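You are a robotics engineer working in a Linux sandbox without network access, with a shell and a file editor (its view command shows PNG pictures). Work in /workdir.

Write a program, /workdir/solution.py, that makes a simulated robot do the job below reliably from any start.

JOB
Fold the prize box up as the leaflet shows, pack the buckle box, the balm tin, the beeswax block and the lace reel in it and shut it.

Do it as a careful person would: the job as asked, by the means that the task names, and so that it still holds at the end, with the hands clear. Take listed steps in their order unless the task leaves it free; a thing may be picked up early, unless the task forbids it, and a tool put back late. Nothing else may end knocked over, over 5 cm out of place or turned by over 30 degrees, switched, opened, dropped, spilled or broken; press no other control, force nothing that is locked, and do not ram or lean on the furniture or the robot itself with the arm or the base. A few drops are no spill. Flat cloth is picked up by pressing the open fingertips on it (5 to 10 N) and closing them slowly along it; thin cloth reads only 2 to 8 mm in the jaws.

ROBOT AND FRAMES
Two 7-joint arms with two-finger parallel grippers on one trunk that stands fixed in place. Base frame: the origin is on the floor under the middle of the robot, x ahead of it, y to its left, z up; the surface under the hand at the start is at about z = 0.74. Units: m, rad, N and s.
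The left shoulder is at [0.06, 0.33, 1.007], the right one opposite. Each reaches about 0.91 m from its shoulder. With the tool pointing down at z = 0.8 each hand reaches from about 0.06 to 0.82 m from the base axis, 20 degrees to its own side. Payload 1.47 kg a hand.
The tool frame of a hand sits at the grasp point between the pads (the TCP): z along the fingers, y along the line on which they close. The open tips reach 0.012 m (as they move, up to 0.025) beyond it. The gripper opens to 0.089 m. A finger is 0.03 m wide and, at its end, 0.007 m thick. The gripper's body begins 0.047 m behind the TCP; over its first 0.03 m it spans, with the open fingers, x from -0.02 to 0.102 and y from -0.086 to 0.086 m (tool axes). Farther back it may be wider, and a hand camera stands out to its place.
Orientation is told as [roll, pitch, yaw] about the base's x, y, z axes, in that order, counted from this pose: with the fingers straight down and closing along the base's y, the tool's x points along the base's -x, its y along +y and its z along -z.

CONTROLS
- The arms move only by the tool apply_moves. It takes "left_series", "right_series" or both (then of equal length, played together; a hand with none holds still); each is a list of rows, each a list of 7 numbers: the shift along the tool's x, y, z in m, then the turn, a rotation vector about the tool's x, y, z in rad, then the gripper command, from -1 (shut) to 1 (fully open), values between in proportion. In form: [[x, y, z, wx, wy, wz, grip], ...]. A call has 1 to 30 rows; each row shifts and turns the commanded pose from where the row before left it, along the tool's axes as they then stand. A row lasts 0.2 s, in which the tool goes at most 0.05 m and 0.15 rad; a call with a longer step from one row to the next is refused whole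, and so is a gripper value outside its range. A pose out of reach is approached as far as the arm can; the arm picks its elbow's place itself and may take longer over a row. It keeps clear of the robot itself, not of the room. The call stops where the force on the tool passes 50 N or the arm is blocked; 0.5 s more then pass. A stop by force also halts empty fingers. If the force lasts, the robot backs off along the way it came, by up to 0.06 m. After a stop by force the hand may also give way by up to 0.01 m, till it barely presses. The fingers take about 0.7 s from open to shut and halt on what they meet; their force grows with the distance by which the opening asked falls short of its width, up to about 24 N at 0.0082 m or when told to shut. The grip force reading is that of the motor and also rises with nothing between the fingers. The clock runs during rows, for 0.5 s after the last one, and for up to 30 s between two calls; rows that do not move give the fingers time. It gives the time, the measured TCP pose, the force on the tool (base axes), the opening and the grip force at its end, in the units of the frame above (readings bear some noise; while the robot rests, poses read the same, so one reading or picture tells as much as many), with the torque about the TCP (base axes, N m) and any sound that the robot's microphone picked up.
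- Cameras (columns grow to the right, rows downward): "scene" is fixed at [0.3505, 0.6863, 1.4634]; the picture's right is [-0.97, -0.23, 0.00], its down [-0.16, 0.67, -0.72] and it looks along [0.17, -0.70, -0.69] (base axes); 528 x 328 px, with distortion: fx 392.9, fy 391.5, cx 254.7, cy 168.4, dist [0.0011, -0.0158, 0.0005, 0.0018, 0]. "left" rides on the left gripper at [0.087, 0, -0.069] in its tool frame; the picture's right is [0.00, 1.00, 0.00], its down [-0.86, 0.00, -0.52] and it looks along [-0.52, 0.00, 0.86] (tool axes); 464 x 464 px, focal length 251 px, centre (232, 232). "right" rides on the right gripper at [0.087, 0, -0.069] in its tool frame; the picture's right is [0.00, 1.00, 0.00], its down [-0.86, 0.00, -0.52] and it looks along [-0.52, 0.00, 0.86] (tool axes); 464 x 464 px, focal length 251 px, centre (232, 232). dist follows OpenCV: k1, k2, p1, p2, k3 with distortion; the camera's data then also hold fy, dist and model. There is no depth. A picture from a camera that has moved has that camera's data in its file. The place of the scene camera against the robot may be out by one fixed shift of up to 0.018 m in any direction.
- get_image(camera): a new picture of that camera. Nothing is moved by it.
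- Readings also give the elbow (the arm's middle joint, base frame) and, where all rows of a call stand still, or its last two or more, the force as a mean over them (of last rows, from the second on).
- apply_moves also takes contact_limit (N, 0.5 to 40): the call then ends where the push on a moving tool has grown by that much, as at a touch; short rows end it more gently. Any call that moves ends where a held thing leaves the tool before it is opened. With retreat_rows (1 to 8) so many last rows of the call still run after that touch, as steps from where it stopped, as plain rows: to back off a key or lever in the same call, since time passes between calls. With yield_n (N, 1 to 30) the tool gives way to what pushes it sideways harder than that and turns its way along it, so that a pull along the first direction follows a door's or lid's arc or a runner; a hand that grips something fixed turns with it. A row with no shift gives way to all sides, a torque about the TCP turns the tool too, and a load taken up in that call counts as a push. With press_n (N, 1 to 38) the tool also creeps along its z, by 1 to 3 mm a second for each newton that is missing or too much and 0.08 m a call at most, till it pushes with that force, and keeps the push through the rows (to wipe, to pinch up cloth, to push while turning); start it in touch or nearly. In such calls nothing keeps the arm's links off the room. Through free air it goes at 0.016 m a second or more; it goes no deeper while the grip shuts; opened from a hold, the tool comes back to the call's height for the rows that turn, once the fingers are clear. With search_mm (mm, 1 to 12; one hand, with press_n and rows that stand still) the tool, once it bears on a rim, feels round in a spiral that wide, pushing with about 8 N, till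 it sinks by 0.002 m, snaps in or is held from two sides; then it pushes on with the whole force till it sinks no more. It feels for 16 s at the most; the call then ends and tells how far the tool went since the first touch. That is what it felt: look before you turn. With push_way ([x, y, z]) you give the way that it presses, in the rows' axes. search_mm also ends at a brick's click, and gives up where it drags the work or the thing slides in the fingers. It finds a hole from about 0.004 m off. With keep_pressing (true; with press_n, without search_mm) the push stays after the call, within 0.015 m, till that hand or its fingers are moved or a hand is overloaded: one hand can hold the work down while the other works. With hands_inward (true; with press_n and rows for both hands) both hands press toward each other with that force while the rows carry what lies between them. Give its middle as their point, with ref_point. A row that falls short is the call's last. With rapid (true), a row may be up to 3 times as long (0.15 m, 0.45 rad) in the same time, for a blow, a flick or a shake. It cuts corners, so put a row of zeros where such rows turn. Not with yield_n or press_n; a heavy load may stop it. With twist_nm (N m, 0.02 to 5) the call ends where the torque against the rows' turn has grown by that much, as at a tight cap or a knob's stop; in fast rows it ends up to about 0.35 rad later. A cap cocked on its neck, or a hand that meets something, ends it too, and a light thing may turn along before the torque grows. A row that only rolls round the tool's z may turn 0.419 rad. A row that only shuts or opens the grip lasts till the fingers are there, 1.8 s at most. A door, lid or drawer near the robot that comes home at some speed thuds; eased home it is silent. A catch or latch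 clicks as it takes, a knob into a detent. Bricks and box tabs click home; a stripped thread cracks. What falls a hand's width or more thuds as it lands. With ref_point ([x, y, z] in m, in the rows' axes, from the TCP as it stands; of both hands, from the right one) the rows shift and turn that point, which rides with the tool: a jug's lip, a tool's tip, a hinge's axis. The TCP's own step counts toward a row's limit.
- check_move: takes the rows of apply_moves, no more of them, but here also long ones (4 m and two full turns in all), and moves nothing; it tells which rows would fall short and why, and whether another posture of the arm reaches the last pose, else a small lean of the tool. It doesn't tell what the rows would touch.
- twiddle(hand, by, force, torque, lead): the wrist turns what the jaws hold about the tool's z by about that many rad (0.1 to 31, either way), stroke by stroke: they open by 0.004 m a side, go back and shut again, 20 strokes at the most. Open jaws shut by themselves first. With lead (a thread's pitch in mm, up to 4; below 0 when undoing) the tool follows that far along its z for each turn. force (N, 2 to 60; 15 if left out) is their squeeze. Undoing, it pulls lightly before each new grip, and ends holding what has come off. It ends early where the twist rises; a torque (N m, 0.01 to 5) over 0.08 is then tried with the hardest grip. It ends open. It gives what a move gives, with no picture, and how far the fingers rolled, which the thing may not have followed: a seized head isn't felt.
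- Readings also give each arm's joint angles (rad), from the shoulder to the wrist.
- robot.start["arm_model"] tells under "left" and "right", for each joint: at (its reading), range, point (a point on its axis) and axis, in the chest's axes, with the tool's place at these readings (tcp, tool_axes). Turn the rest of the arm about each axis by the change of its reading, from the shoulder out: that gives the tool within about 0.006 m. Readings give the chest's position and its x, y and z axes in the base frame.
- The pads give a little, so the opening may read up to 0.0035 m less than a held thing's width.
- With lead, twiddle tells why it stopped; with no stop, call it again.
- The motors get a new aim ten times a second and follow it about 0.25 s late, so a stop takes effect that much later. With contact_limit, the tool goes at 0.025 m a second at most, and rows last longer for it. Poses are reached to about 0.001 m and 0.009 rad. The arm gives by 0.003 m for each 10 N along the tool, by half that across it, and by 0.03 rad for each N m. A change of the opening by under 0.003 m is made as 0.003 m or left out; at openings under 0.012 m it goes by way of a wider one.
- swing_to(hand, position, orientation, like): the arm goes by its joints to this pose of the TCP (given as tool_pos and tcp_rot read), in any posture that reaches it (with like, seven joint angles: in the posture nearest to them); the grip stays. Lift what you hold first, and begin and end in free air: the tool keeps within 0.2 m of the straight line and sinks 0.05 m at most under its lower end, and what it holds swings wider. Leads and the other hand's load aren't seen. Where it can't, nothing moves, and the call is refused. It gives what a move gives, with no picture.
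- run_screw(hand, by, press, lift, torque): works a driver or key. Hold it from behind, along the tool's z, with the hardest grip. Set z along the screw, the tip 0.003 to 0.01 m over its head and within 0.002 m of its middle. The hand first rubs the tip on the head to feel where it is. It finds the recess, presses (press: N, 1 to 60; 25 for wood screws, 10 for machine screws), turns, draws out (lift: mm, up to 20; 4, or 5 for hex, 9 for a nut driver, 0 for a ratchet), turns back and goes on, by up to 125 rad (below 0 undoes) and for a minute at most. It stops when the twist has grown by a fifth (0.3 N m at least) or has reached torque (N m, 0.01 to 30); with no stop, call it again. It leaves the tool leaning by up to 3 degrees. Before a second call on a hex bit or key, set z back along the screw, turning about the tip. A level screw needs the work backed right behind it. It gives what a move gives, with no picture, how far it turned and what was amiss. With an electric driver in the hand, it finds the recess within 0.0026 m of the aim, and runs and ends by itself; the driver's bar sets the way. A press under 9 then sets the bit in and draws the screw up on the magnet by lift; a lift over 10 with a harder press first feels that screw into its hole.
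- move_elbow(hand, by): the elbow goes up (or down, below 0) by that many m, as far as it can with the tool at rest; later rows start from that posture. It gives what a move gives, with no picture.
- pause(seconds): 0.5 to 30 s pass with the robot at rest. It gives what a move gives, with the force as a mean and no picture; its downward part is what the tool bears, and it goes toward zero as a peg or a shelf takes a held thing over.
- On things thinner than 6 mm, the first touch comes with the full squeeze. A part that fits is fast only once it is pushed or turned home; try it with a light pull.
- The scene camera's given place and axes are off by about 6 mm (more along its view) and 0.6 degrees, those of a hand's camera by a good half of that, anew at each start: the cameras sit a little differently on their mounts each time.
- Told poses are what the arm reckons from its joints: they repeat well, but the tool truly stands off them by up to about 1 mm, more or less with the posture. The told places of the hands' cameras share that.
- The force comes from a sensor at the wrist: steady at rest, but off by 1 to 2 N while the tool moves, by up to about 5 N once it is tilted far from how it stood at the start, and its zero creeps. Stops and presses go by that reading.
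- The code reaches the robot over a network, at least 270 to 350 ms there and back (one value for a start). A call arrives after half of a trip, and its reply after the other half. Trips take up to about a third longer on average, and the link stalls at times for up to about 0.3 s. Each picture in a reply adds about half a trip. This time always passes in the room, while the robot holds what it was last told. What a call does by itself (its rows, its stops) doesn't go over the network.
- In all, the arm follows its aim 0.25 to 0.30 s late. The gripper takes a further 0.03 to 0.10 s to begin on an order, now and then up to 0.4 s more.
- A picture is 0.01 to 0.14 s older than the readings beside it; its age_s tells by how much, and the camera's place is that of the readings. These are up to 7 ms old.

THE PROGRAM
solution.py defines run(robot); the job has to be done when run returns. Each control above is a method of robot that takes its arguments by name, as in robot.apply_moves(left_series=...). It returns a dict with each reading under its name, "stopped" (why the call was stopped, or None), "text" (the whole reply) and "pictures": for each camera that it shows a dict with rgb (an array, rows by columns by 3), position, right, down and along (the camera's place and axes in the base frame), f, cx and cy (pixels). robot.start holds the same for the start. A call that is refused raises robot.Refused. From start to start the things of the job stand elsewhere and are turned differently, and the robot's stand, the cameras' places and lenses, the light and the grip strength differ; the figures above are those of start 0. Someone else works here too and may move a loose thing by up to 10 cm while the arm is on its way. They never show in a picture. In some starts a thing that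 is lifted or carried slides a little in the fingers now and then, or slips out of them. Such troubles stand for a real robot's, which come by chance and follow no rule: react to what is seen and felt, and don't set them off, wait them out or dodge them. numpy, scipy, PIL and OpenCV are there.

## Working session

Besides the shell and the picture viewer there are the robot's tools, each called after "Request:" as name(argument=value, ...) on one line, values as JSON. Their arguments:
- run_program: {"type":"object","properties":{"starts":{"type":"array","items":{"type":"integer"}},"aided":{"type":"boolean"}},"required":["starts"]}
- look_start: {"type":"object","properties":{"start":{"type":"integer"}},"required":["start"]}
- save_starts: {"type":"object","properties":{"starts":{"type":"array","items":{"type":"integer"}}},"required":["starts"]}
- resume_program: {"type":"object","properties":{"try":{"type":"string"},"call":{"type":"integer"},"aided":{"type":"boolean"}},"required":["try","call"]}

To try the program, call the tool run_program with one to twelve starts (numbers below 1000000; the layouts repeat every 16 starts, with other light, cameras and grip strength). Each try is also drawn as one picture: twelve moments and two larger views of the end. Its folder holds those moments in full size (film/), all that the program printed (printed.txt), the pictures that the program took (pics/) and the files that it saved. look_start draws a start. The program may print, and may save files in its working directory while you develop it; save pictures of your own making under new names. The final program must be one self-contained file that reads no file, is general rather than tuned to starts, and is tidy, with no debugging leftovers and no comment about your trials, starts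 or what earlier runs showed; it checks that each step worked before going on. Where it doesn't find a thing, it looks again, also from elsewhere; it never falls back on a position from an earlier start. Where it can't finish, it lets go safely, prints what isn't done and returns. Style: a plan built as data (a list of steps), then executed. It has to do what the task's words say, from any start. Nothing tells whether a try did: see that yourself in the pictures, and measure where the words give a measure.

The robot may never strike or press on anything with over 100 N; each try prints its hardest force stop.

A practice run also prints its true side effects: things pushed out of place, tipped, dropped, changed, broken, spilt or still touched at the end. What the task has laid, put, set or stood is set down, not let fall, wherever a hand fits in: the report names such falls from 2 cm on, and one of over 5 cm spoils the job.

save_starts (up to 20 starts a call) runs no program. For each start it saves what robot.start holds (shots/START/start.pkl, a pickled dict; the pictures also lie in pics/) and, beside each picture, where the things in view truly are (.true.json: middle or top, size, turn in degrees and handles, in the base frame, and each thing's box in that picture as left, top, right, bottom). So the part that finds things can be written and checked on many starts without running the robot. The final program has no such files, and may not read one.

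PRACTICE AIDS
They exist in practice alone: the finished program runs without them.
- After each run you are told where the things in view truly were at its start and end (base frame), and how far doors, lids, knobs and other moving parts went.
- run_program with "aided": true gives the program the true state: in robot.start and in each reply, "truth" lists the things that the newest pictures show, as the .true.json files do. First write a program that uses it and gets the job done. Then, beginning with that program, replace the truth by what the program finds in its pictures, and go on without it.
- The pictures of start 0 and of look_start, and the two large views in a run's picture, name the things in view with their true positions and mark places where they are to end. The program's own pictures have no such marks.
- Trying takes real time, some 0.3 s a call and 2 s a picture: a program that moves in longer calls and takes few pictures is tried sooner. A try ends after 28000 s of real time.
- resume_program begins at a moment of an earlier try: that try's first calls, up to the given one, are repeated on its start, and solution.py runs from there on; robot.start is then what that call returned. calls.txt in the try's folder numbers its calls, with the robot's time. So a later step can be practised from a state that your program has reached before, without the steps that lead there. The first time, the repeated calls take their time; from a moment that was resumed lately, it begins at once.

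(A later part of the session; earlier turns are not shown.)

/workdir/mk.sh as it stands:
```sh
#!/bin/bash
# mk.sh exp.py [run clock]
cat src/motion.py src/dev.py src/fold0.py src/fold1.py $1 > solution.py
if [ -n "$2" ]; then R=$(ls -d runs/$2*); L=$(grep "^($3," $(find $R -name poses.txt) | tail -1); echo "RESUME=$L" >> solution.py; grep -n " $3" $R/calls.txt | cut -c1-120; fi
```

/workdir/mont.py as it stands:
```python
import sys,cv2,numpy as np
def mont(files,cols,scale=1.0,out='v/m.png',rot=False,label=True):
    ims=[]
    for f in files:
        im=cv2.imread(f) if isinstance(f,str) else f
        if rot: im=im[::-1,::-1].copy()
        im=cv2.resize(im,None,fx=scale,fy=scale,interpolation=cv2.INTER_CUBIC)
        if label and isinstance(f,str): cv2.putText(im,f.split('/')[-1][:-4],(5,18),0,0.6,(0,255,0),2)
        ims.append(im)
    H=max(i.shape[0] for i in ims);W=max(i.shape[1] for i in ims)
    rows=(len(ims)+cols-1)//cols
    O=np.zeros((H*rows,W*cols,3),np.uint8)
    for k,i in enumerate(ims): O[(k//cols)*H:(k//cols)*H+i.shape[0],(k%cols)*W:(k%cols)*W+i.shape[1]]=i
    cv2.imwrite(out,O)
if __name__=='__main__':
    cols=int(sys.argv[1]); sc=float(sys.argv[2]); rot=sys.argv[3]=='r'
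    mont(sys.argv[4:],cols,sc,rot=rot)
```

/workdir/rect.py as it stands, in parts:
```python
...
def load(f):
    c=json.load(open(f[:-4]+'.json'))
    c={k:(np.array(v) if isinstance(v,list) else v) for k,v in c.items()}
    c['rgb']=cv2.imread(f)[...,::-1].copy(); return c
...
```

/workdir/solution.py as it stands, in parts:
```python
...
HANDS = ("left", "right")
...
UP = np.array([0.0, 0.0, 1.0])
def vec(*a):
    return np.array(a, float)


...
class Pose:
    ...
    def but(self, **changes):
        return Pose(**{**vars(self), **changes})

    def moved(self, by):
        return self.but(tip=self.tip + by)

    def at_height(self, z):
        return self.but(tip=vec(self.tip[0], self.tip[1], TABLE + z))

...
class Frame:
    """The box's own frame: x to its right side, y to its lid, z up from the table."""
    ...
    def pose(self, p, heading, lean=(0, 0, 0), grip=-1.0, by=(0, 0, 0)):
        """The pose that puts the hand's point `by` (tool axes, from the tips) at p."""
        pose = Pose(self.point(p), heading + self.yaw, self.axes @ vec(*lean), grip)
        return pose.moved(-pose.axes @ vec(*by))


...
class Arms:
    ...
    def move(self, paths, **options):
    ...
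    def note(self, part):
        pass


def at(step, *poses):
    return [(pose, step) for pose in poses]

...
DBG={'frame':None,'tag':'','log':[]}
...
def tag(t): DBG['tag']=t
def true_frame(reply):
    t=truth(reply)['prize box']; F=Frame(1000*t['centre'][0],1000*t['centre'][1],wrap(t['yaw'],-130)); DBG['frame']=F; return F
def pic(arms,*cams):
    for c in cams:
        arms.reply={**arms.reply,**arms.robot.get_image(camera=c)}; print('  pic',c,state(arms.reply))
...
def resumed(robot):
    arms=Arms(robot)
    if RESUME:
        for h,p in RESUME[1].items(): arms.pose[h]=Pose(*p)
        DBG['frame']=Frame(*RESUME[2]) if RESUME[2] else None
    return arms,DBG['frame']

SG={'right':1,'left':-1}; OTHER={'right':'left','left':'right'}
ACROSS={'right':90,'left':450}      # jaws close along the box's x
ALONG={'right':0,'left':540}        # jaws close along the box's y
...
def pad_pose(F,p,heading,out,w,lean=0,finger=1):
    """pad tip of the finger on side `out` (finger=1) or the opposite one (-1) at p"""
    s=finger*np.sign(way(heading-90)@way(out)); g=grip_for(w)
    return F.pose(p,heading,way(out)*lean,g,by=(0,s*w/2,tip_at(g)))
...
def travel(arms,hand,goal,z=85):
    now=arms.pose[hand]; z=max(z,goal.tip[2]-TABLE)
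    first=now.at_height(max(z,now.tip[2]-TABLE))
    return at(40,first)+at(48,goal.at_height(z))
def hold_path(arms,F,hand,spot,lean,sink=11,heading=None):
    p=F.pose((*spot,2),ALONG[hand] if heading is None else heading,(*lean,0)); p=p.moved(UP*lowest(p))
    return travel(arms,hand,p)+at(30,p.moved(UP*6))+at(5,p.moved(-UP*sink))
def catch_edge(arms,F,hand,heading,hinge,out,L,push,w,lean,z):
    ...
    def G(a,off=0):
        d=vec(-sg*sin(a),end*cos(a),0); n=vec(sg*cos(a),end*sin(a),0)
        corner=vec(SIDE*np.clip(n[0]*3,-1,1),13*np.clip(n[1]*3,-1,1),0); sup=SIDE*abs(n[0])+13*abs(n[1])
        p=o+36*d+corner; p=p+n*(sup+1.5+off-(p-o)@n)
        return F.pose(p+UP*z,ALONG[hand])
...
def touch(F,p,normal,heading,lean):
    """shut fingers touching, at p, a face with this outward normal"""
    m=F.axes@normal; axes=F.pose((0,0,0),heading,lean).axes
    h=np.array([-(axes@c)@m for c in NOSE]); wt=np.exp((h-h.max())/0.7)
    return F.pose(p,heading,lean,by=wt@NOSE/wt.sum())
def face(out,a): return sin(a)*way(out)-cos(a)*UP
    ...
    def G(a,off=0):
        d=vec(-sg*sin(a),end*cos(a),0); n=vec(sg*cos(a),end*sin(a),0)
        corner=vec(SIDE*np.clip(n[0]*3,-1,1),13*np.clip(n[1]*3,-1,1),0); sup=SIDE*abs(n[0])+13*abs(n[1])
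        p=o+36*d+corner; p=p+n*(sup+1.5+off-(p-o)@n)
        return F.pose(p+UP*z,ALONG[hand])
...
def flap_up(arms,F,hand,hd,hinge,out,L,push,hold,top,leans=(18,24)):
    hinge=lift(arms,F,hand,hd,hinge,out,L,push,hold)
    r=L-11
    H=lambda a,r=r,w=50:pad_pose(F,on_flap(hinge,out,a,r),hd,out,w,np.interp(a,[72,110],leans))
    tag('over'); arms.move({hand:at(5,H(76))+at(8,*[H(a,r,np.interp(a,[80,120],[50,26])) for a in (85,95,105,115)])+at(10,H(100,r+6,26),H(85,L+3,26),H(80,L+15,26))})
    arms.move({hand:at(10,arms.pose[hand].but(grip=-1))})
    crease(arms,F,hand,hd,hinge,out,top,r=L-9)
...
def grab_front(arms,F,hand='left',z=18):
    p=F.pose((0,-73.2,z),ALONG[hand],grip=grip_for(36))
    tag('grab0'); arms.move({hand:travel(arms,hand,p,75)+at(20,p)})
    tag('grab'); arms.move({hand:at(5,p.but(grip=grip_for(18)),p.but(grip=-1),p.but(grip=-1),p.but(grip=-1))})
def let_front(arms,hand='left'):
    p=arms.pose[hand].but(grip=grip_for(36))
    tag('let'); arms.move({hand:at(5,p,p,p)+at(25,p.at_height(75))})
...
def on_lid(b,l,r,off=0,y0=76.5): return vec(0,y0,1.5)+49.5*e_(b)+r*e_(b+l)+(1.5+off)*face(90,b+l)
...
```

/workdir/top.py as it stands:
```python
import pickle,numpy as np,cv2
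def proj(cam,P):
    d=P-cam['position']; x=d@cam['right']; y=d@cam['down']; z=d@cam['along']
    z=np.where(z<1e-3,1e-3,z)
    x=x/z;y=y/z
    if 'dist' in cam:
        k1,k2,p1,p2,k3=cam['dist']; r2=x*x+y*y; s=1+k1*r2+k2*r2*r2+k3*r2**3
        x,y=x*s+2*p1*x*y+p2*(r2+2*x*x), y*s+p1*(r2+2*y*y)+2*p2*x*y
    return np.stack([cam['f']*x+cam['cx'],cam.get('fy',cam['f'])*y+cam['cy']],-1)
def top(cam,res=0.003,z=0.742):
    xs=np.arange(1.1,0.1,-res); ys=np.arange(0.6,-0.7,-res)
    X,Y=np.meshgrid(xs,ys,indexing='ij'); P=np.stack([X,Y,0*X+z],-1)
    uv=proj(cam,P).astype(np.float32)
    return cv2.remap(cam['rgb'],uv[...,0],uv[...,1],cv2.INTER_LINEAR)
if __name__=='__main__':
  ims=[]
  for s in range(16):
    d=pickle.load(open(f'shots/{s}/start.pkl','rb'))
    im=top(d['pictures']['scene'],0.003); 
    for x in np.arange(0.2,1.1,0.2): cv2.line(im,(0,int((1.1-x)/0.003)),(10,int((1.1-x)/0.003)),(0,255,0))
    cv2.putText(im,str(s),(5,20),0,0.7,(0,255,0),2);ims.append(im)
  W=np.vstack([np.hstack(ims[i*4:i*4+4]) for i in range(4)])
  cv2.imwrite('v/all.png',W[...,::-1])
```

View /workdir/v/all.png

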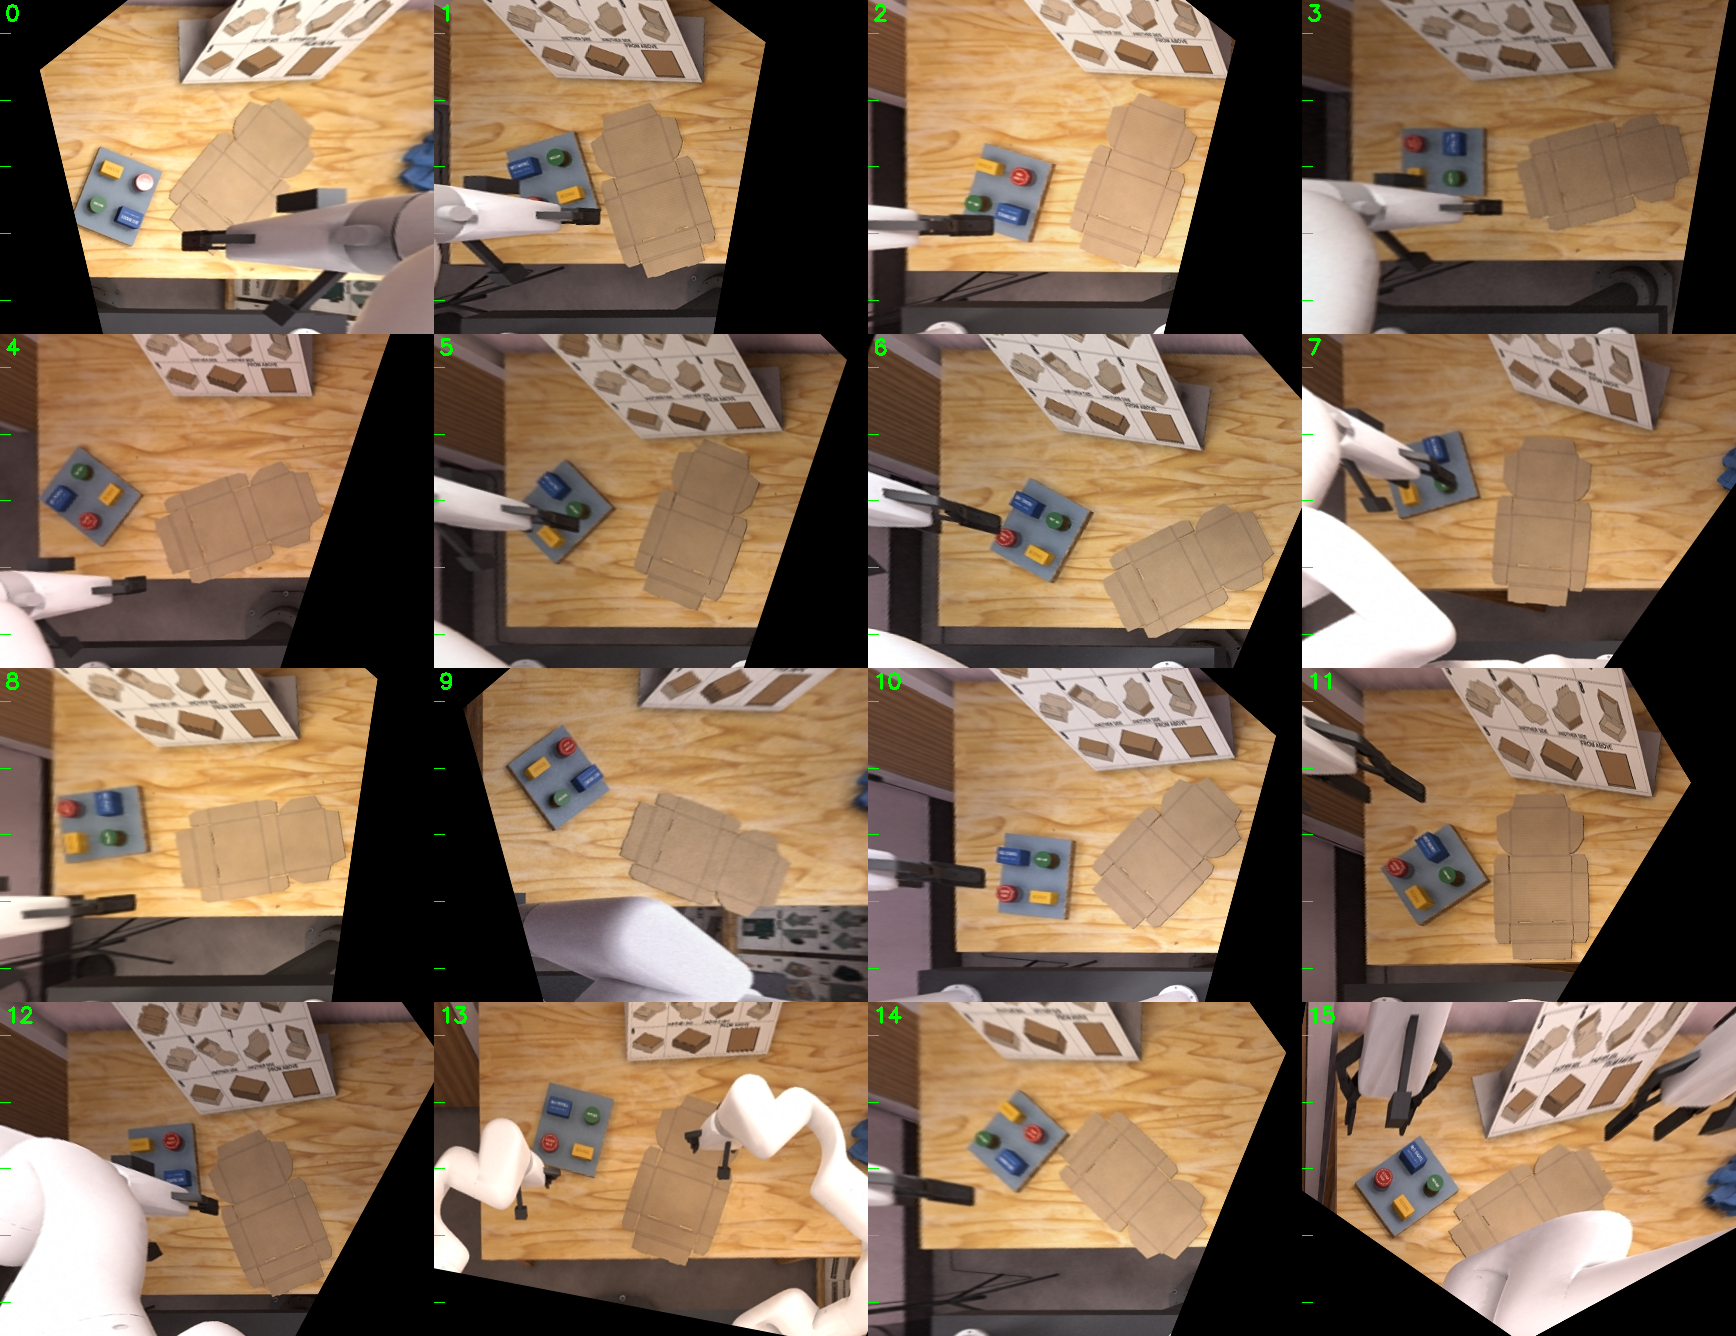

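View /workdir/runs/043_start11/film.png

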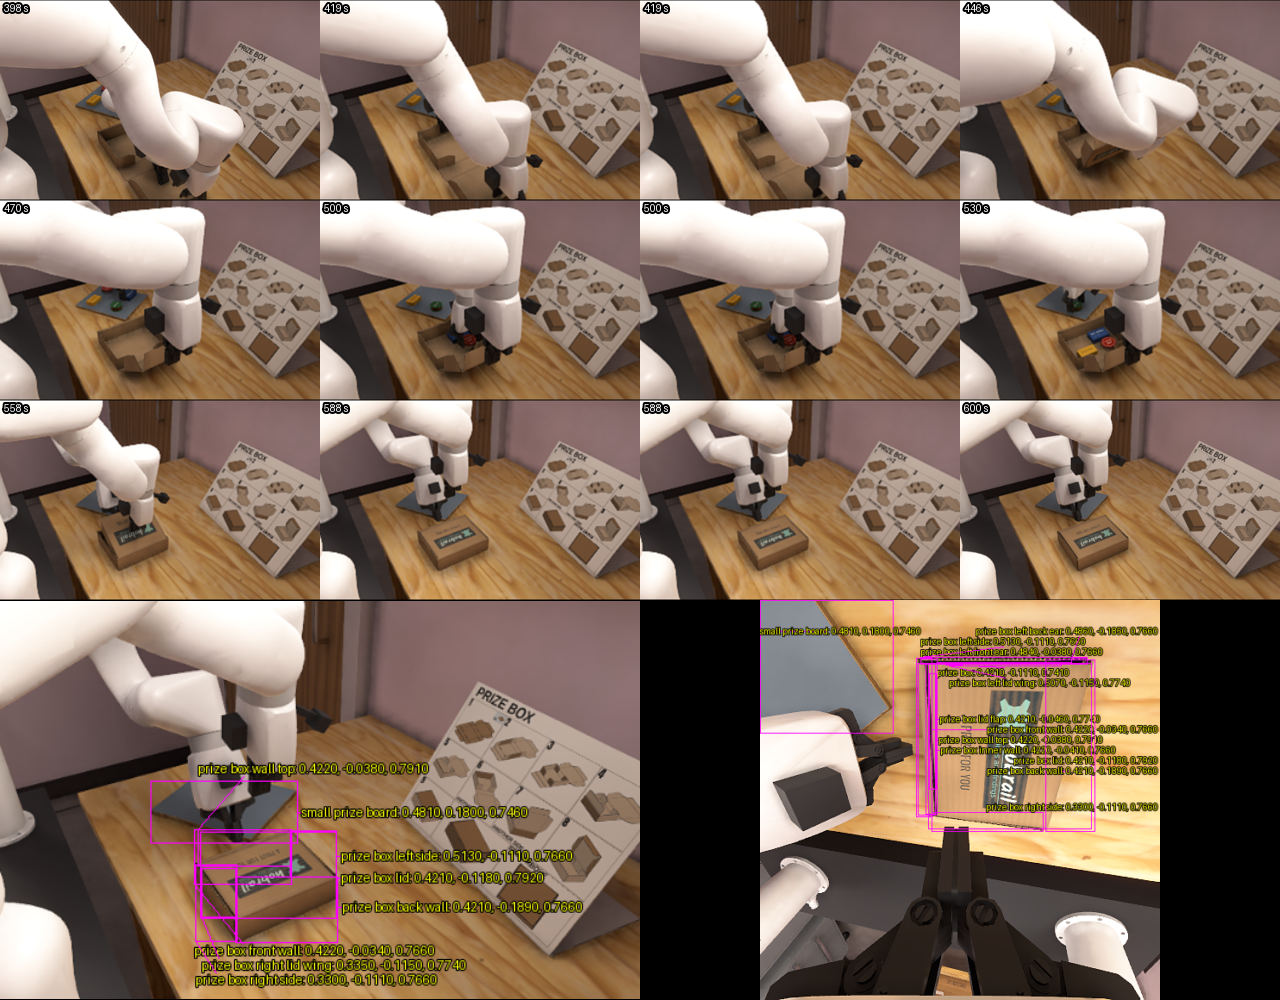

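```bash
cd /workdir; cut -c1-170 runs/043_start11/printed.txt | head -80; ls v; cat rect.py
```

```text
crease t=403.9 lF(0.9,-5.6,15.7) R(-0.4,261.5,22.9) e1.5/0.3 rF(1.0,3.9,0.1) box(-3,0,2) 0/0 RS=90 RBE=84 LBE=82 FW=89 WT=91 IW=88 FL=122 RW=93 LW=93 
crease t=408.8 lF(1.0,-5.8,15.9) rF(1.0,3.4,0.1) box(-3,0,2) 0/0 
ease t=411.9 lF(0.8,-5.6,15.8) R(0.4,302.0,70.9) e1.0/0.0 rF(0.7,-0.3,-0.5) box(-3,0,2) 0/0 FL=70 
  pic left box(1,1,1) 0/0 RBE=86 BW=42
pick t=469.5 L(-127.1,-274.9,11.4) e0.5/0.1 w88 box(1,1,1) 0/0 LS=89 
pick t=471.6 L(-126.4,-274.7,10.5) e0.8/0.1 w65 box(1,1,1) 0/0 
lift1 t=473.9 L(-126.9,-274.9,89.0) e1.0/0.1 w65 lF(0.3,-0.4,-0.8) box(1,1,1) 0/0 
place t=479.4 L(-34.6,-25.8,14.3) e0.6/0.4 w65 box(1,1,1) 0/0 LBE=86 
place t=481.8 L(-35.6,-25.8,1.6) e2.8/0.2 w65 lF(0.8,-0.4,0.7) box(1,1,1) 0/0 stopped in row 6 (left hand): touch
open t=484.5 L(-34.8,-26.1,90.0) e0.9/0.0 w73 box(1,1,1) 0/0 
pick t=490.0 L(-67.4,-368.9,13.7) e1.1/0.3 w76 box(1,1,1) 0/0 
pick t=491.9 L(-68.5,-368.4,14.1) e0.9/0.5 w52 lF(0.2,-0.6,0.8) box(1,1,1) 0/0 
lift1 t=494.1 L(-67.8,-368.5,89.3) e0.9/0.4 w52 box(1,1,1) 0/0 
place t=499.6 L(-43.6,31.9,16.1) e1.7/0.2 w52 rF(0.9,-0.0,-0.1) box(1,1,1) 0/0 
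place t=501.6 L(-42.8,32.0,4.9) e3.6/0.2 w52 box(1,1,1) 0/0 stopped in row 5 (left hand): touch
open t=504.3 L(-41.7,32.4,89.8) e1.2/0.0 w59 box(1,1,1) 0/0 
pick t=509.8 L(16.8,-314.7,12.3) e0.8/0.6 w84 box(1,1,1) 0/0 
pick t=511.7 L(17.3,-313.8,12.2) e0.4/0.2 w60 lF(0.3,0.2,2.4) box(1,1,1) 0/0 
lift1 t=513.8 L(16.7,-313.7,90.2) e0.5/0.1 w60 box(1,1,1) 0/0 
place t=519.3 L(37.5,29.7,14.6) e0.7/0.3 w60 box(1,1,1) 0/0 
place t=521.4 L(37.3,30.1,3.0) e3.1/0.2 w60 lF(0.8,-0.2,0.6) box(1,1,1) 0/0 stopped in row 5 (left hand): touch
open t=524.1 L(37.4,30.1,90.0) e0.1/0.0 w67 box(1,1,1) 0/0 
pick t=529.6 L(-42.9,-221.4,13.3) e1.0/0.3 w72 box(1,1,1) 0/0 
pick t=531.5 L(-42.8,-221.1,14.9) e0.8/0.2 w48 box(1,1,1) 0/0 
lift1 t=533.5 L(-42.8,-221.0,90.1) e0.2/0.2 w48 box(1,1,1) 0/0 
place t=539.0 L(44.3,-24.6,17.9) e0.9/0.1 w48 box(1,1,1) 0/0 
place t=541.4 L(44.0,-24.6,5.1) e3.0/0.1 w48 lF(0.7,-0.5,0.7) box(1,1,1) 0/0 stopped in row 6 (left hand): touch
open t=544.1 L(44.3,-24.9,89.9) e0.4/0.0 w55 rF(0.8,0.4,-0.2) box(1,1,1) 0/0 
  pic left box(1,1,1) 0/0
close t=554.8 R(-0.4,75.4,159.8) e0.8/0.3 rF(0.8,0.8,-0.3) box(0,0,1) 0/0 BW=90 LID=6 
close t=558.1 R(0.7,17.2,85.8) e0.7/0.2 rF(1.3,1.6,1.0) box(1,-0,1) 0/0 RBE=90 LBE=90 LID=61 
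  pic left box(1,-0,1) 0/0
round t=562.2 L(0.7,-89.1,106.7) e0.7/0.4 rF(1.0,0.7,1.0) box(1,-0,1) 0/0 
tuck t=564.3 L(-0.2,-84.9,89.6) e0.8/0.4 lF(0.3,-1.1,0.0) R(0.8,17.1,86.1) e0.8/0.1 rF(0.8,0.8,0.7) box(1,-0,1) 0/0 FL=77 
tuck t=566.0 L(0.1,-75.2,81.0) e0.7/0.3 lF(1.3,-1.4,1.0) R(-0.1,16.0,85.2) e0.5/0.2 box(1,-0,1) 0/0 BW=88 LID=66 FL=95 
tuck t=567.7 L(0.6,-76.6,69.2) e1.2/0.3 lF(0.6,-2.4,0.1) R(-0.3,12.1,77.4) e1.0/0.5 rF(1.0,1.5,2.7) box(1,-0,1) 0/0 LID=71 FL=98 
enter t=569.2 L(0.1,-78.2,60.7) e0.7/0.3 lF(0.6,-2.3,-0.1) R(0.2,7.8,72.6) e0.3/0.1 rF(-0.3,2.3,1.8) box(1,-0,1) 0/0 BW=90 LID=73 FL=101 
enter t=570.7 L(0.2,-79.3,60.2) e1.8/0.4 lF(0.6,-3.1,-0.1) R(0.2,4.0,69.1) e1.3/0.2 rF(1.1,3.5,3.7) box(1,-0,1) 0/0 LID=77 
tuck t=574.0 L(-0.0,-92.3,39.7) e0.3/0.3 rF(1.2,0.7,1.3) box(1,-0,1) 0/0 FL=97 
press t=575.5 R(-0.2,-2.8,61.9) e0.6/0.2 rF(0.7,1.0,1.0) box(1,-0,1) 0/0 LID=83 FL=95 
press t=576.8 R(0.4,-4.0,56.2) e0.5/0.1 rF(0.3,0.6,0.8) box(1,-0,1) 0/0 LID=87 FL=93 
press t=578.1 R(-0.3,-4.7,52.4) e0.7/0.2 rF(1.0,0.3,1.1) box(1,-0,1) 0/0 LID=91 FL=90 
press t=585.0 rF(0.6,0.6,1.1) box(1,-0,1) 0/0 
free t=588.1 L(-0.0,-106.4,39.5) e0.2/0.3 R(0.4,-3.8,199.8) e1.0/0.2 box(1,-0,1) 0/0 BW=87 
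free t=599.0 box(1,-0,1) 0/0 
  pic right box(1,-0,1) 0/0 LFE=90
  pic left box(1,-0,1) 0/0
all.png
leaf.png
left.png
m.png
right.png
scene.png
import json,cv2,numpy as np,sys
from top import proj
def load(f):
    c=json.load(open(f[:-4]+'.json'))
    c={k:(np.array(v) if isinstance(v,list) else v) for k,v in c.items()}
    c['rgb']=cv2.imread(f)[...,::-1].copy(); return c
def rect(cam,c,yaw,z=0.743,res=0.00035,xr=(-.16,.16),yr=(-.2,.33),grid=True):
    xs=np.arange(xr[0],xr[1],res); ys=np.arange(yr[1],yr[0],-res)
    X,Y=np.meshgrid(xs,ys); ca,sa=np.cos(yaw),np.sin(yaw)
    P=np.stack([c[0]+ca*X-sa*Y,c[1]+sa*X+ca*Y,0*X+z],-1)
    uv=proj(cam,P).astype(np.float32)
    im=cv2.remap(cam['rgb'],uv[...,0],uv[...,1],cv2.INTER_CUBIC)
    if grid:
        for x in np.arange(-.16,.16,.01):
            for y in np.arange(-.2,.33,.01):
                p=(int(round((x-xr[0])/res)),int(round((yr[1]-y)/res)))
                big=abs(round(x*100))%5==0 and abs(round(y*100))%5==0
                cv2.circle(im,p,2 if big else 1,(255,0,0) if big else (0,0,255),-1)
                if big: cv2.putText(im,f'{x*1000:.0f},{y*1000:.0f}',(p[0]+3,p[1]-3),0,0.4,(0,90,0),1)
    return im
if __name__=='__main__':
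    ims=[rect(load(f'runs/002_start0/pics/{n}_right.png'),(0.5335,-0.0995),np.radians(-129.2)) for n in('021','023')]
    cv2.imwrite('v/m.png',np.hstack(ims)[...,::-1])
```

View /workdir/v/leaf.png

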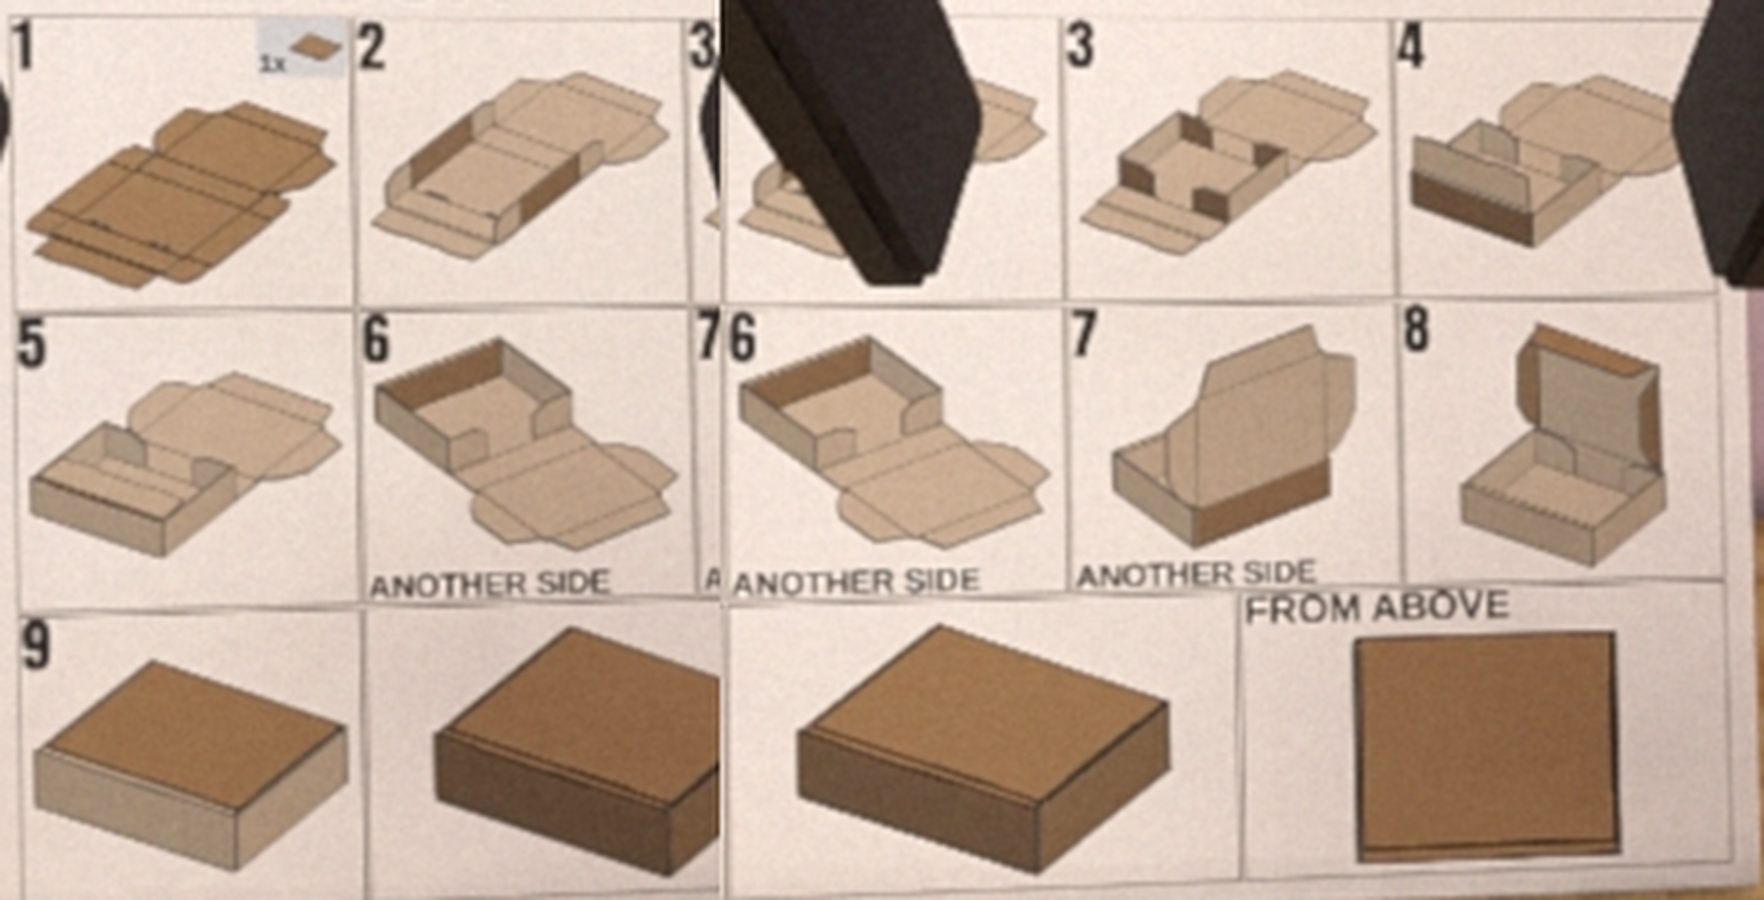

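```bash
cd /workdir; python3 -c "
import pickle,json
d=pickle.load(open('shots/11/start.pkl','rb'))
print([k for k in d]); print({k:(v if k!='rgb' else v.shape) for k,v in d['pictures']['left'].items()})
import glob
for f in sorted(glob.glob('shots/11/pics/*true.json'))[:1]:
    t=json.load(open(f)); print(f, type(t))
    for x in (t if isinstance(t,list) else t['things']): print({k:v for k,v in x.items() if k not in('box',)}) if x['name'] in('prize box','balm tin','small prize board','prize box lid','buckle box') else print(x['name'])
"; ls shots/11 shots/11/pics
```

```text
['stopped', 'text', 'clock', 'left_tool_pos', 'left_tcp_rot', 'left_ft_force', 'left_moment', 'left_width', 'left_grasp_force', 'left_joint angles', 'left_elbow', 'right_tool_pos', 'right_tcp_rot', 'right_ft_force', 'right_moment', 'right_width', 'right_grasp_force', 'right_joint angles', 'right_elbow', 'chest position', 'chest axes', 'pictures', 'arm_model']
{'position': array([0.3101, 0.238 , 1.1215]), 'right': array([-4.1e-03,  1.0e+00,  5.0e-04]), 'down': array([0.8549, 0.0033, 0.5187]), 'along': array([ 0.5187,  0.0025, -0.8549]), 'f': 251.4, 'cx': 232.0, 'cy': 232.0, 'age_s': 0.02, 'rgb': (464, 464, 3)}
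shots/11/pics/000_left.true.json <class 'dict'>
{'name': 'prize box', 'centre': [0.411, -0.125, 0.741], 'size': [0.183, 0.153, 0.003], 'yaw': -90.0, 'tilt': 0, 'foot_top_z': [0.74, 0.743]}
{'name': 'buckle box', 'centre': [0.55, 0.165, 0.762], 'size': [0.066, 0.046, 0.02], 'yaw': -147.0, 'tilt': 0, 'foot_top_z': [0.752, 0.772]}
prize box inside
{'name': 'balm tin', 'centre': [0.491, 0.258, 0.762], 'size': [0.052, 0.052, 0.02], 'yaw': -147.0, 'tilt': 0, 'foot_top_z': [0.752, 0.772]}
beeswax block
lace reel
prize box back wall
prize box left back ear
prize box left side
{'name': 'prize box lid', 'centre': [0.608, -0.124, 0.741], 'moves': 'turns', 'axis': [0.0, -1.0, 0.0], 'pivot': [0.536, -0.124, 0.741], 'now': 0.0, 'shut_open': [90.0, 0.0]}
prize box right back ear
prize box right side
prize box left lid wing
prize box front wall
prize box right lid wing
{'name': 'small prize board', 'centre': [0.481, 0.18, 0.746], 'size': [0.2, 0.24, 0.012], 'yaw': -147.0, 'tilt': 0, 'foot_top_z': [0.74, 0.752]}
shots/11:
pics
start.pkl

shots/11/pics:
000_left.json
000_left.png
000_left.true.json
000_right.json
000_right.png
000_right.true.json
000_scene.json
000_scene.png
000_scene.true.json
```

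```bash
cd /workdir; for r in runs/03[3-9]* runs/04*; do echo $r $(tail -1 $r/calls.txt | cut -c1-60) $(head -1 $r/calls.txt | cut -c1-80) $(ls $r/pics | grep png | tr '\n' ' ' | cut -c1-120); done; grep -n "pic" runs/03[4-9]*/printed.txt | cut -c1-200 | head -20
```

```text
runs/033_start11 95 243.4 s get_image 1 6.8 s apply_moves 121_right.png 125_right.png
runs/034_start11 97 258.5 s get_image 1 6.8 s apply_moves 128_right.png
runs/035_start11 149 382.1 s apply_moves 1 6.8 s apply_moves 175_right.png
runs/036_start11 169 443.4 s get_image 1 6.8 s apply_moves 179_right.png 212_right.png
runs/037_start11 168 438.9 s apply_moves 1 6.8 s apply_moves 182_right.png 200_right.png
runs/038_start11 176 461.3 s get_image 1 6.8 s apply_moves 221_right.png 222_left.png
runs/039_start11 176 465.5 s get_image 1 6.8 s apply_moves 221_right.png 222_left.png
runs/040_start11 195 510.8 s get_image 1 6.8 s apply_moves 229_left.png 243_right.png 244_left.png
runs/041_start11 195 512.5 s get_image 1 6.8 s apply_moves 229_left.png 243_right.png 244_left.png
runs/042_start11 191 500.5 s get_image 1 6.8 s apply_moves 222_left.png 237_right.png 238_left.png
runs/043_start11 220 600.0 s get_image 1 6.8 s apply_moves 221_left.png 249_left.png 255_left.png 270_right.png 271_left.png
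runs/034_start11/printed.txt:24:  pic right box(-0,-1,1) 0/0
runs/035_start11/printed.txt:26:  pic right box(-3,3,2) 0/0 LFE=90 WT=92
runs/036_start11/printed.txt:4:  pic right box(-2,21,2) -68/0
runs/036_start11/printed.txt:30:  pic right box(-2,-1,2) 0/0
runs/037_start11/printed.txt:5:  pic right box(-10,48,2) -90/0
runs/037_start11/printed.txt:13:  pic right box(-3,0,2) 0/0
runs/038_start11/printed.txt:13:  pic right box(1,-0,1) 0/0 LFE=90 IW=89
runs/038_start11/printed.txt:14:  pic left box(1,-0,1) 0/0
runs/039_start11/printed.txt:13:  pic right box(1,-0,1) 0/0
runs/039_start11/printed.txt:14:  pic left box(1,-0,1) 0/0
```

```bash
cd /workdir; python3 mont.py 4 1.0 r runs/033_start11/pics/121_right.png runs/034_start11/pics/128_right.png runs/035_start11/pics/175_right.png runs/036_start11/pics/179_right.png runs/038_start11/pics/221_right.png runs/043_start11/pics/221_left.png runs/043_start11/pics/249_left.png runs/043_start11/pics/270_right.png; cat runs/035_start11/printed.txt | cut -c1-170; sed -n 90,150p runs/035_start11/calls.txt | head -12
```

```text
   edge at -2.7 preload 11.8 z -1.0
over t=279.6 lF(-6.2,-1.4,14.3) R(82.6,211.7,59.9) e1.1/0.3 w26 box(-6,3,2) 0/0 RS=91 LS=90 RBE=84 LBE=82 IW=87 RW=51 
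over t=280.9 lF(-6.2,-1.5,14.4) R(83.1,212.8,60.0) e1.1/0.2 box(-6,3,2) 0/0 
crease t=286.3 lF(-5.9,-1.4,14.3) R(63.9,212.1,13.8) e2.5/0.2 rF(3.5,-0.5,2.7) box(-6,3,2) 0/0 RW=153 
crease t=290.2 lF(-5.8,-1.3,14.2) rF(3.3,-0.3,2.3) box(-6,3,2) 0/0 
   est 151.9 aim 161
crease t=291.3 lF(-5.9,-1.3,14.3) R(63.1,212.0,12.6) e2.2/0.3 rF(3.0,-0.1,2.7) box(-6,3,2) 0/0 RW=156 
crease t=295.2 lF(-5.9,-1.2,14.0) rF(3.0,-0.1,2.5) box(-6,3,2) 0/0 
   est 154.5 aim 163.2
crease t=301.1 lF(-5.7,-1.1,14.1) rF(3.0,0.1,2.3) box(-6,3,2) 0/0 
ease t=304.8 lF(-5.8,-1.2,14.2) R(111.5,212.5,70.7) e1.0/0.2 box(-6,3,2) 0/0 RW=94 
   edge at 5.7 preload 12.3 z -1.0
over t=326.6 L(-91.3,212.2,60.0) e1.1/0.3 w26 rF(4.4,-1.3,19.4) box(-3,5,2) 0/0 RFE=90 LW=52 
over t=327.9 L(-91.3,211.7,59.9) e0.7/0.2 rF(4.5,-1.6,19.6) box(-3,5,2) 0/0 
crease t=333.3 L(-72.5,212.7,14.1) e2.9/0.1 lF(-3.7,-1.5,3.2) rF(4.7,-1.6,19.4) box(-3,5,2) 0/0 LW=149 
crease t=337.2 lF(-3.6,-0.7,2.5) rF(4.5,-1.5,19.4) box(-3,5,2) 0/0 
   est 150.8 aim 161
crease t=338.3 L(-72.0,212.5,13.3) e3.6/0.2 lF(-3.8,-0.3,2.8) rF(4.7,-1.6,19.7) box(-3,5,2) 0/0 LW=151 
crease t=342.2 lF(-3.8,-0.1,2.7) rF(4.3,-1.2,19.3) box(-3,5,2) 0/0 
   est 152.8 aim 163.9
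crease t=343.3 L(-70.6,212.6,12.2) e3.0/0.1 lF(-3.3,-0.3,2.2) rF(4.5,-1.4,19.4) box(-3,5,2) 0/0 LW=156 
crease t=347.2 lF(-3.5,-0.4,2.7) rF(4.5,-1.3,19.3) box(-3,5,2) 0/0 
   est 156.0 aim 165.5
crease t=353.0 lF(-3.4,-0.5,2.7) rF(4.6,-1.3,19.6) box(-3,5,2) 0/0 
ease t=356.3 L(-119.9,212.0,71.1) e1.2/0.1 rF(4.5,-1.3,19.1) box(-3,5,2) 0/0 LW=93 
  pic right box(-3,3,2) 0/0 LFE=90 WT=92
   edge at -2.8 preload 8.8 z -1.0
over t=379.1 lF(-1.6,-4.8,12.8) R(25.7,265.2,60.6) e1.0/0.1 w26 box(-9,-1,2) -3/0 FL=24 
over t=380.5 lF(-1.6,-4.6,12.9) R(25.5,264.7,60.4) e0.6/0.1 box(-9,-1,2) -3/0 
crease0 t=382.1 lF(-1.6,-4.6,12.6) R(26.3,287.3,61.8) e58.9/0.9 box(-9,-1,2) -3/0 right hand out of reach, approached as far as the arm can: row 2 (row 2: the arm is stre
Traceback (most recent call last):
  File "solution.py", line 466, in run
    flap_up(arms,F,'right',0,(25,269),90,40,14,((-30,170),(-15,-20)),166)
    ~~~~~~~^^^^^^^^^^^^^^^^^^^^^^^^^^^^^^^^^^^^^^^^^^^^^^^^^^^^^^^^^^^^^^
  File "solution.py", line 457, in flap_up
    crease(arms,F,hand,hd,hinge,out,top,r=L-9)
    ~~~~~~^^^^^^^^^^^^^^^^^^^^^^^^^^^^^^^^^^^^
  File "solution.py", line 430, in crease
    tag('crease0'); arms.move({hand:travel(arms,hand,first,62)+at(20,first)})
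                    ~~~~~~~~~^^^^^^^^^^^^^^^^^^^^^^^^^^^^^^^^^^^^^^^^^^^^^^^^
  File "solution.py", line 178, in move
    raise Trouble("the " + short[0] + " hand did not reach its place")
<run_path>.Trouble: the right hand did not reach its place
90 243.1 s apply_moves
91 245.2 s apply_moves
92 246.9 s apply_moves
93 248.2 s apply_moves
94 249.5 s apply_moves
95 251.6 s apply_moves
96 258.1 s apply_moves
97 261.4 s apply_moves
98 264.5 s apply_moves
99 266.2 s apply_moves
100 267.5 s apply_moves
101 268.8 s apply_moves
```

View /workdir/v/m.png

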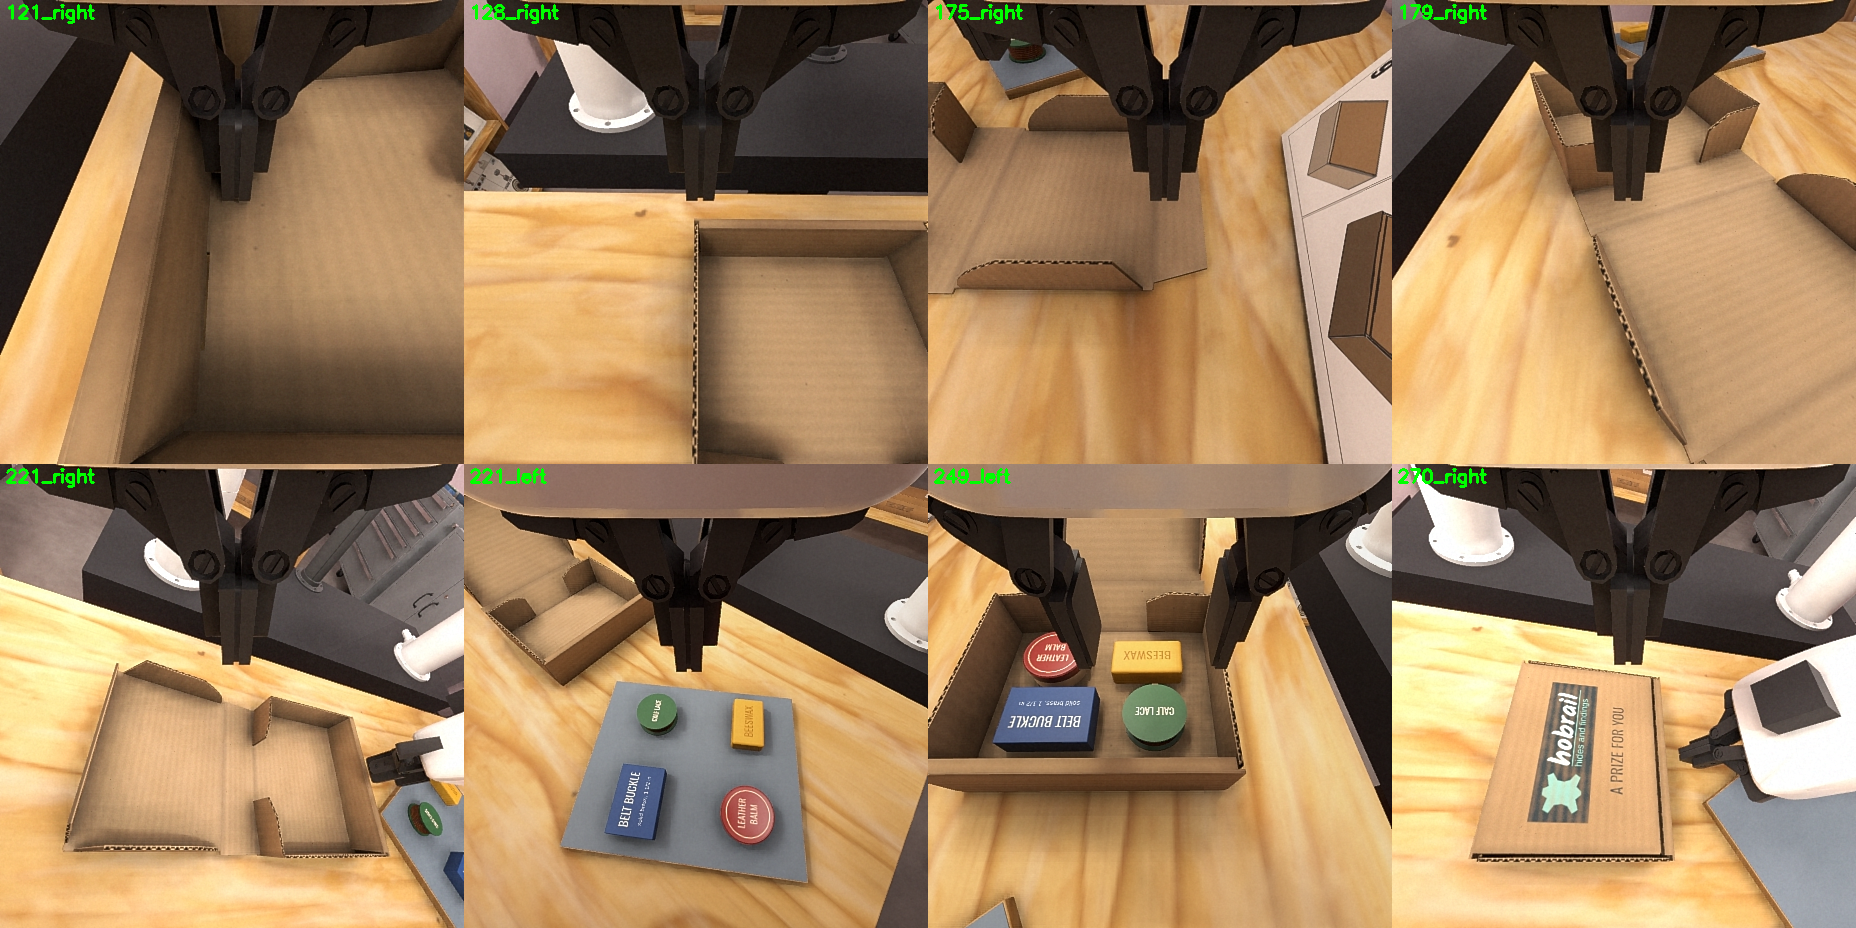

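```bash
cd /workdir; cat > e13.py <<'EOF'
def slide(arms,F,G):
    n=int(np.ceil((np.linalg.norm(G.origin-F.origin)+3*abs(G.yaw-F.yaw))/15))
    Fs=[Frame(*(F.origin+(G.origin-F.origin)*s)[:2],F.yaw+(G.yaw-F.yaw)*s) for s in np.linspace(0,1,n+1)[1:]]
    tag('swing'); arms.move({'left':at(25,*[f.pose((0,-73.2,18.5),540) for f in Fs])})
    DBG['frame']=G
def back_up(arms,F):
    hand='right'; hd=180; out=90; L=232.5
    P=lambda p,w=58,ln=8:pad_pose(F,p,hd,out,w,ln)
    start=P(vec(0,76.5+L+7,-1))
    tag('approach'); arms.move({hand:travel(arms,hand,start)+at(30,start.moved(UP*7))+at(3,start)})
    hinge,pre=catch_edge(arms,F,hand,hd,(0,76.5),out,L,7,58,8,-1)
    y0=hinge[1]
    for ks in (((2,2),(5,4),(9,6)),((14,8),(20,8)),((30,6),(40,6)),((50,6),(60,6))):
        tag('Raise'); arms.move({hand:at(8,*[P(on_lid(b,l,183-pre,0,y0)-UP*2.5,58,np.interp(b,[20,60],[8,16])) for b,l in ks])})
    tag('Stand'); arms.move({hand:at(12,*[P(on_lid(b,l,168),58,16) for b,l in ((70,4),(80,4),(90,6))])})
    tag('Back'); arms.move({hand:at(20,*[P(on_lid(b,l,170),58,16) for b,l in ((70,3),(55,3),(40,2),(30,2))])})
    p=arms.pose[hand].at_height(235)
    tag('Back'); arms.move({hand:at(30,p)+at(5,p.but(grip=-1))})
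    D=lambda b,off=0:touch(F,on_lid(b,0,110,-3-off),-face(90,b),hd,(0,-10,0))
    tag('Lay'); arms.move({hand:at(25,D(60,5).at_height(235),D(60,5))+at(15,*[D(b) for b in (50,40,30,20,10,4)])+at(3,D(0,-1))})
    arms.reply=arms.robot.pause(seconds=5); arms.note({})
    tag('Off'); arms.move({hand:at(20,D(0,120))})
def run(robot):
    arms,F=resumed(robot); F=true_frame(robot.start)
    tag('apart'); arms.move({'right':travel(arms,'right',F.pose((200,250,150),180)),'left':travel(arms,'left',F.pose((0,-73,90),540))})
    grab_front(arms,F); G=Frame(420,-110,-180); slide(arms,F,G)
    pic(arms,'right')
    back_up(arms,G)
    pic(arms,'right')
    tag('apart'); arms.move({'right':travel(arms,'right',G.pose((0,300,200),180))})
    H=Frame(400,-110,-90); slide(arms,G,H); let_front(arms); pic(arms,'right','left'); F=true_frame(arms.reply); print(F.origin,F.yaw)
    for hand in ('right','left'):
        sg=SG[hand]
        tag('apart'); arms.move({h:travel(arms,h,F.pose((SG[h]*130,200,110),ACROSS[h] if h==hand else ALONG[h])) for h in HANDS})
        tag('Hold'); arms.move({OTHER[hand]:hold_path(arms,F,OTHER[hand],(-sg*20,205),(-sg*22,0))}); pic(arms,hand)
        flap_up(arms,F,hand,ACROSS[hand],(sg*87,212),90-90*sg,39,14,None,155)
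    tag('Apart'); arms.move({'right':travel(arms,'right',F.pose((60,280,120),0)),'left':travel(arms,'left',F.pose((-120,60,120),540))})
    pic(arms,'right','left')
EOF
sh mk.sh e13.py 034 258.1; tail -3 runs/034*/calls.txt; tail -1 solution.py | cut -c1-200
```

```text
96:96 258.1 s apply_moves
95 251.6 s apply_moves
96 258.1 s apply_moves
97 258.5 s get_image
RESUME=(258.1, {'left': ([428.0, -32.999999999999986, 870.0], 360.0, [0.0, 0.0, 0.0], -1.0), 'right': ([318.0, -213.0, 870.0], 0.0, [0.0, 0.0, 0.0], -1.0)}, [368.0, -123.0, -90.0])
```

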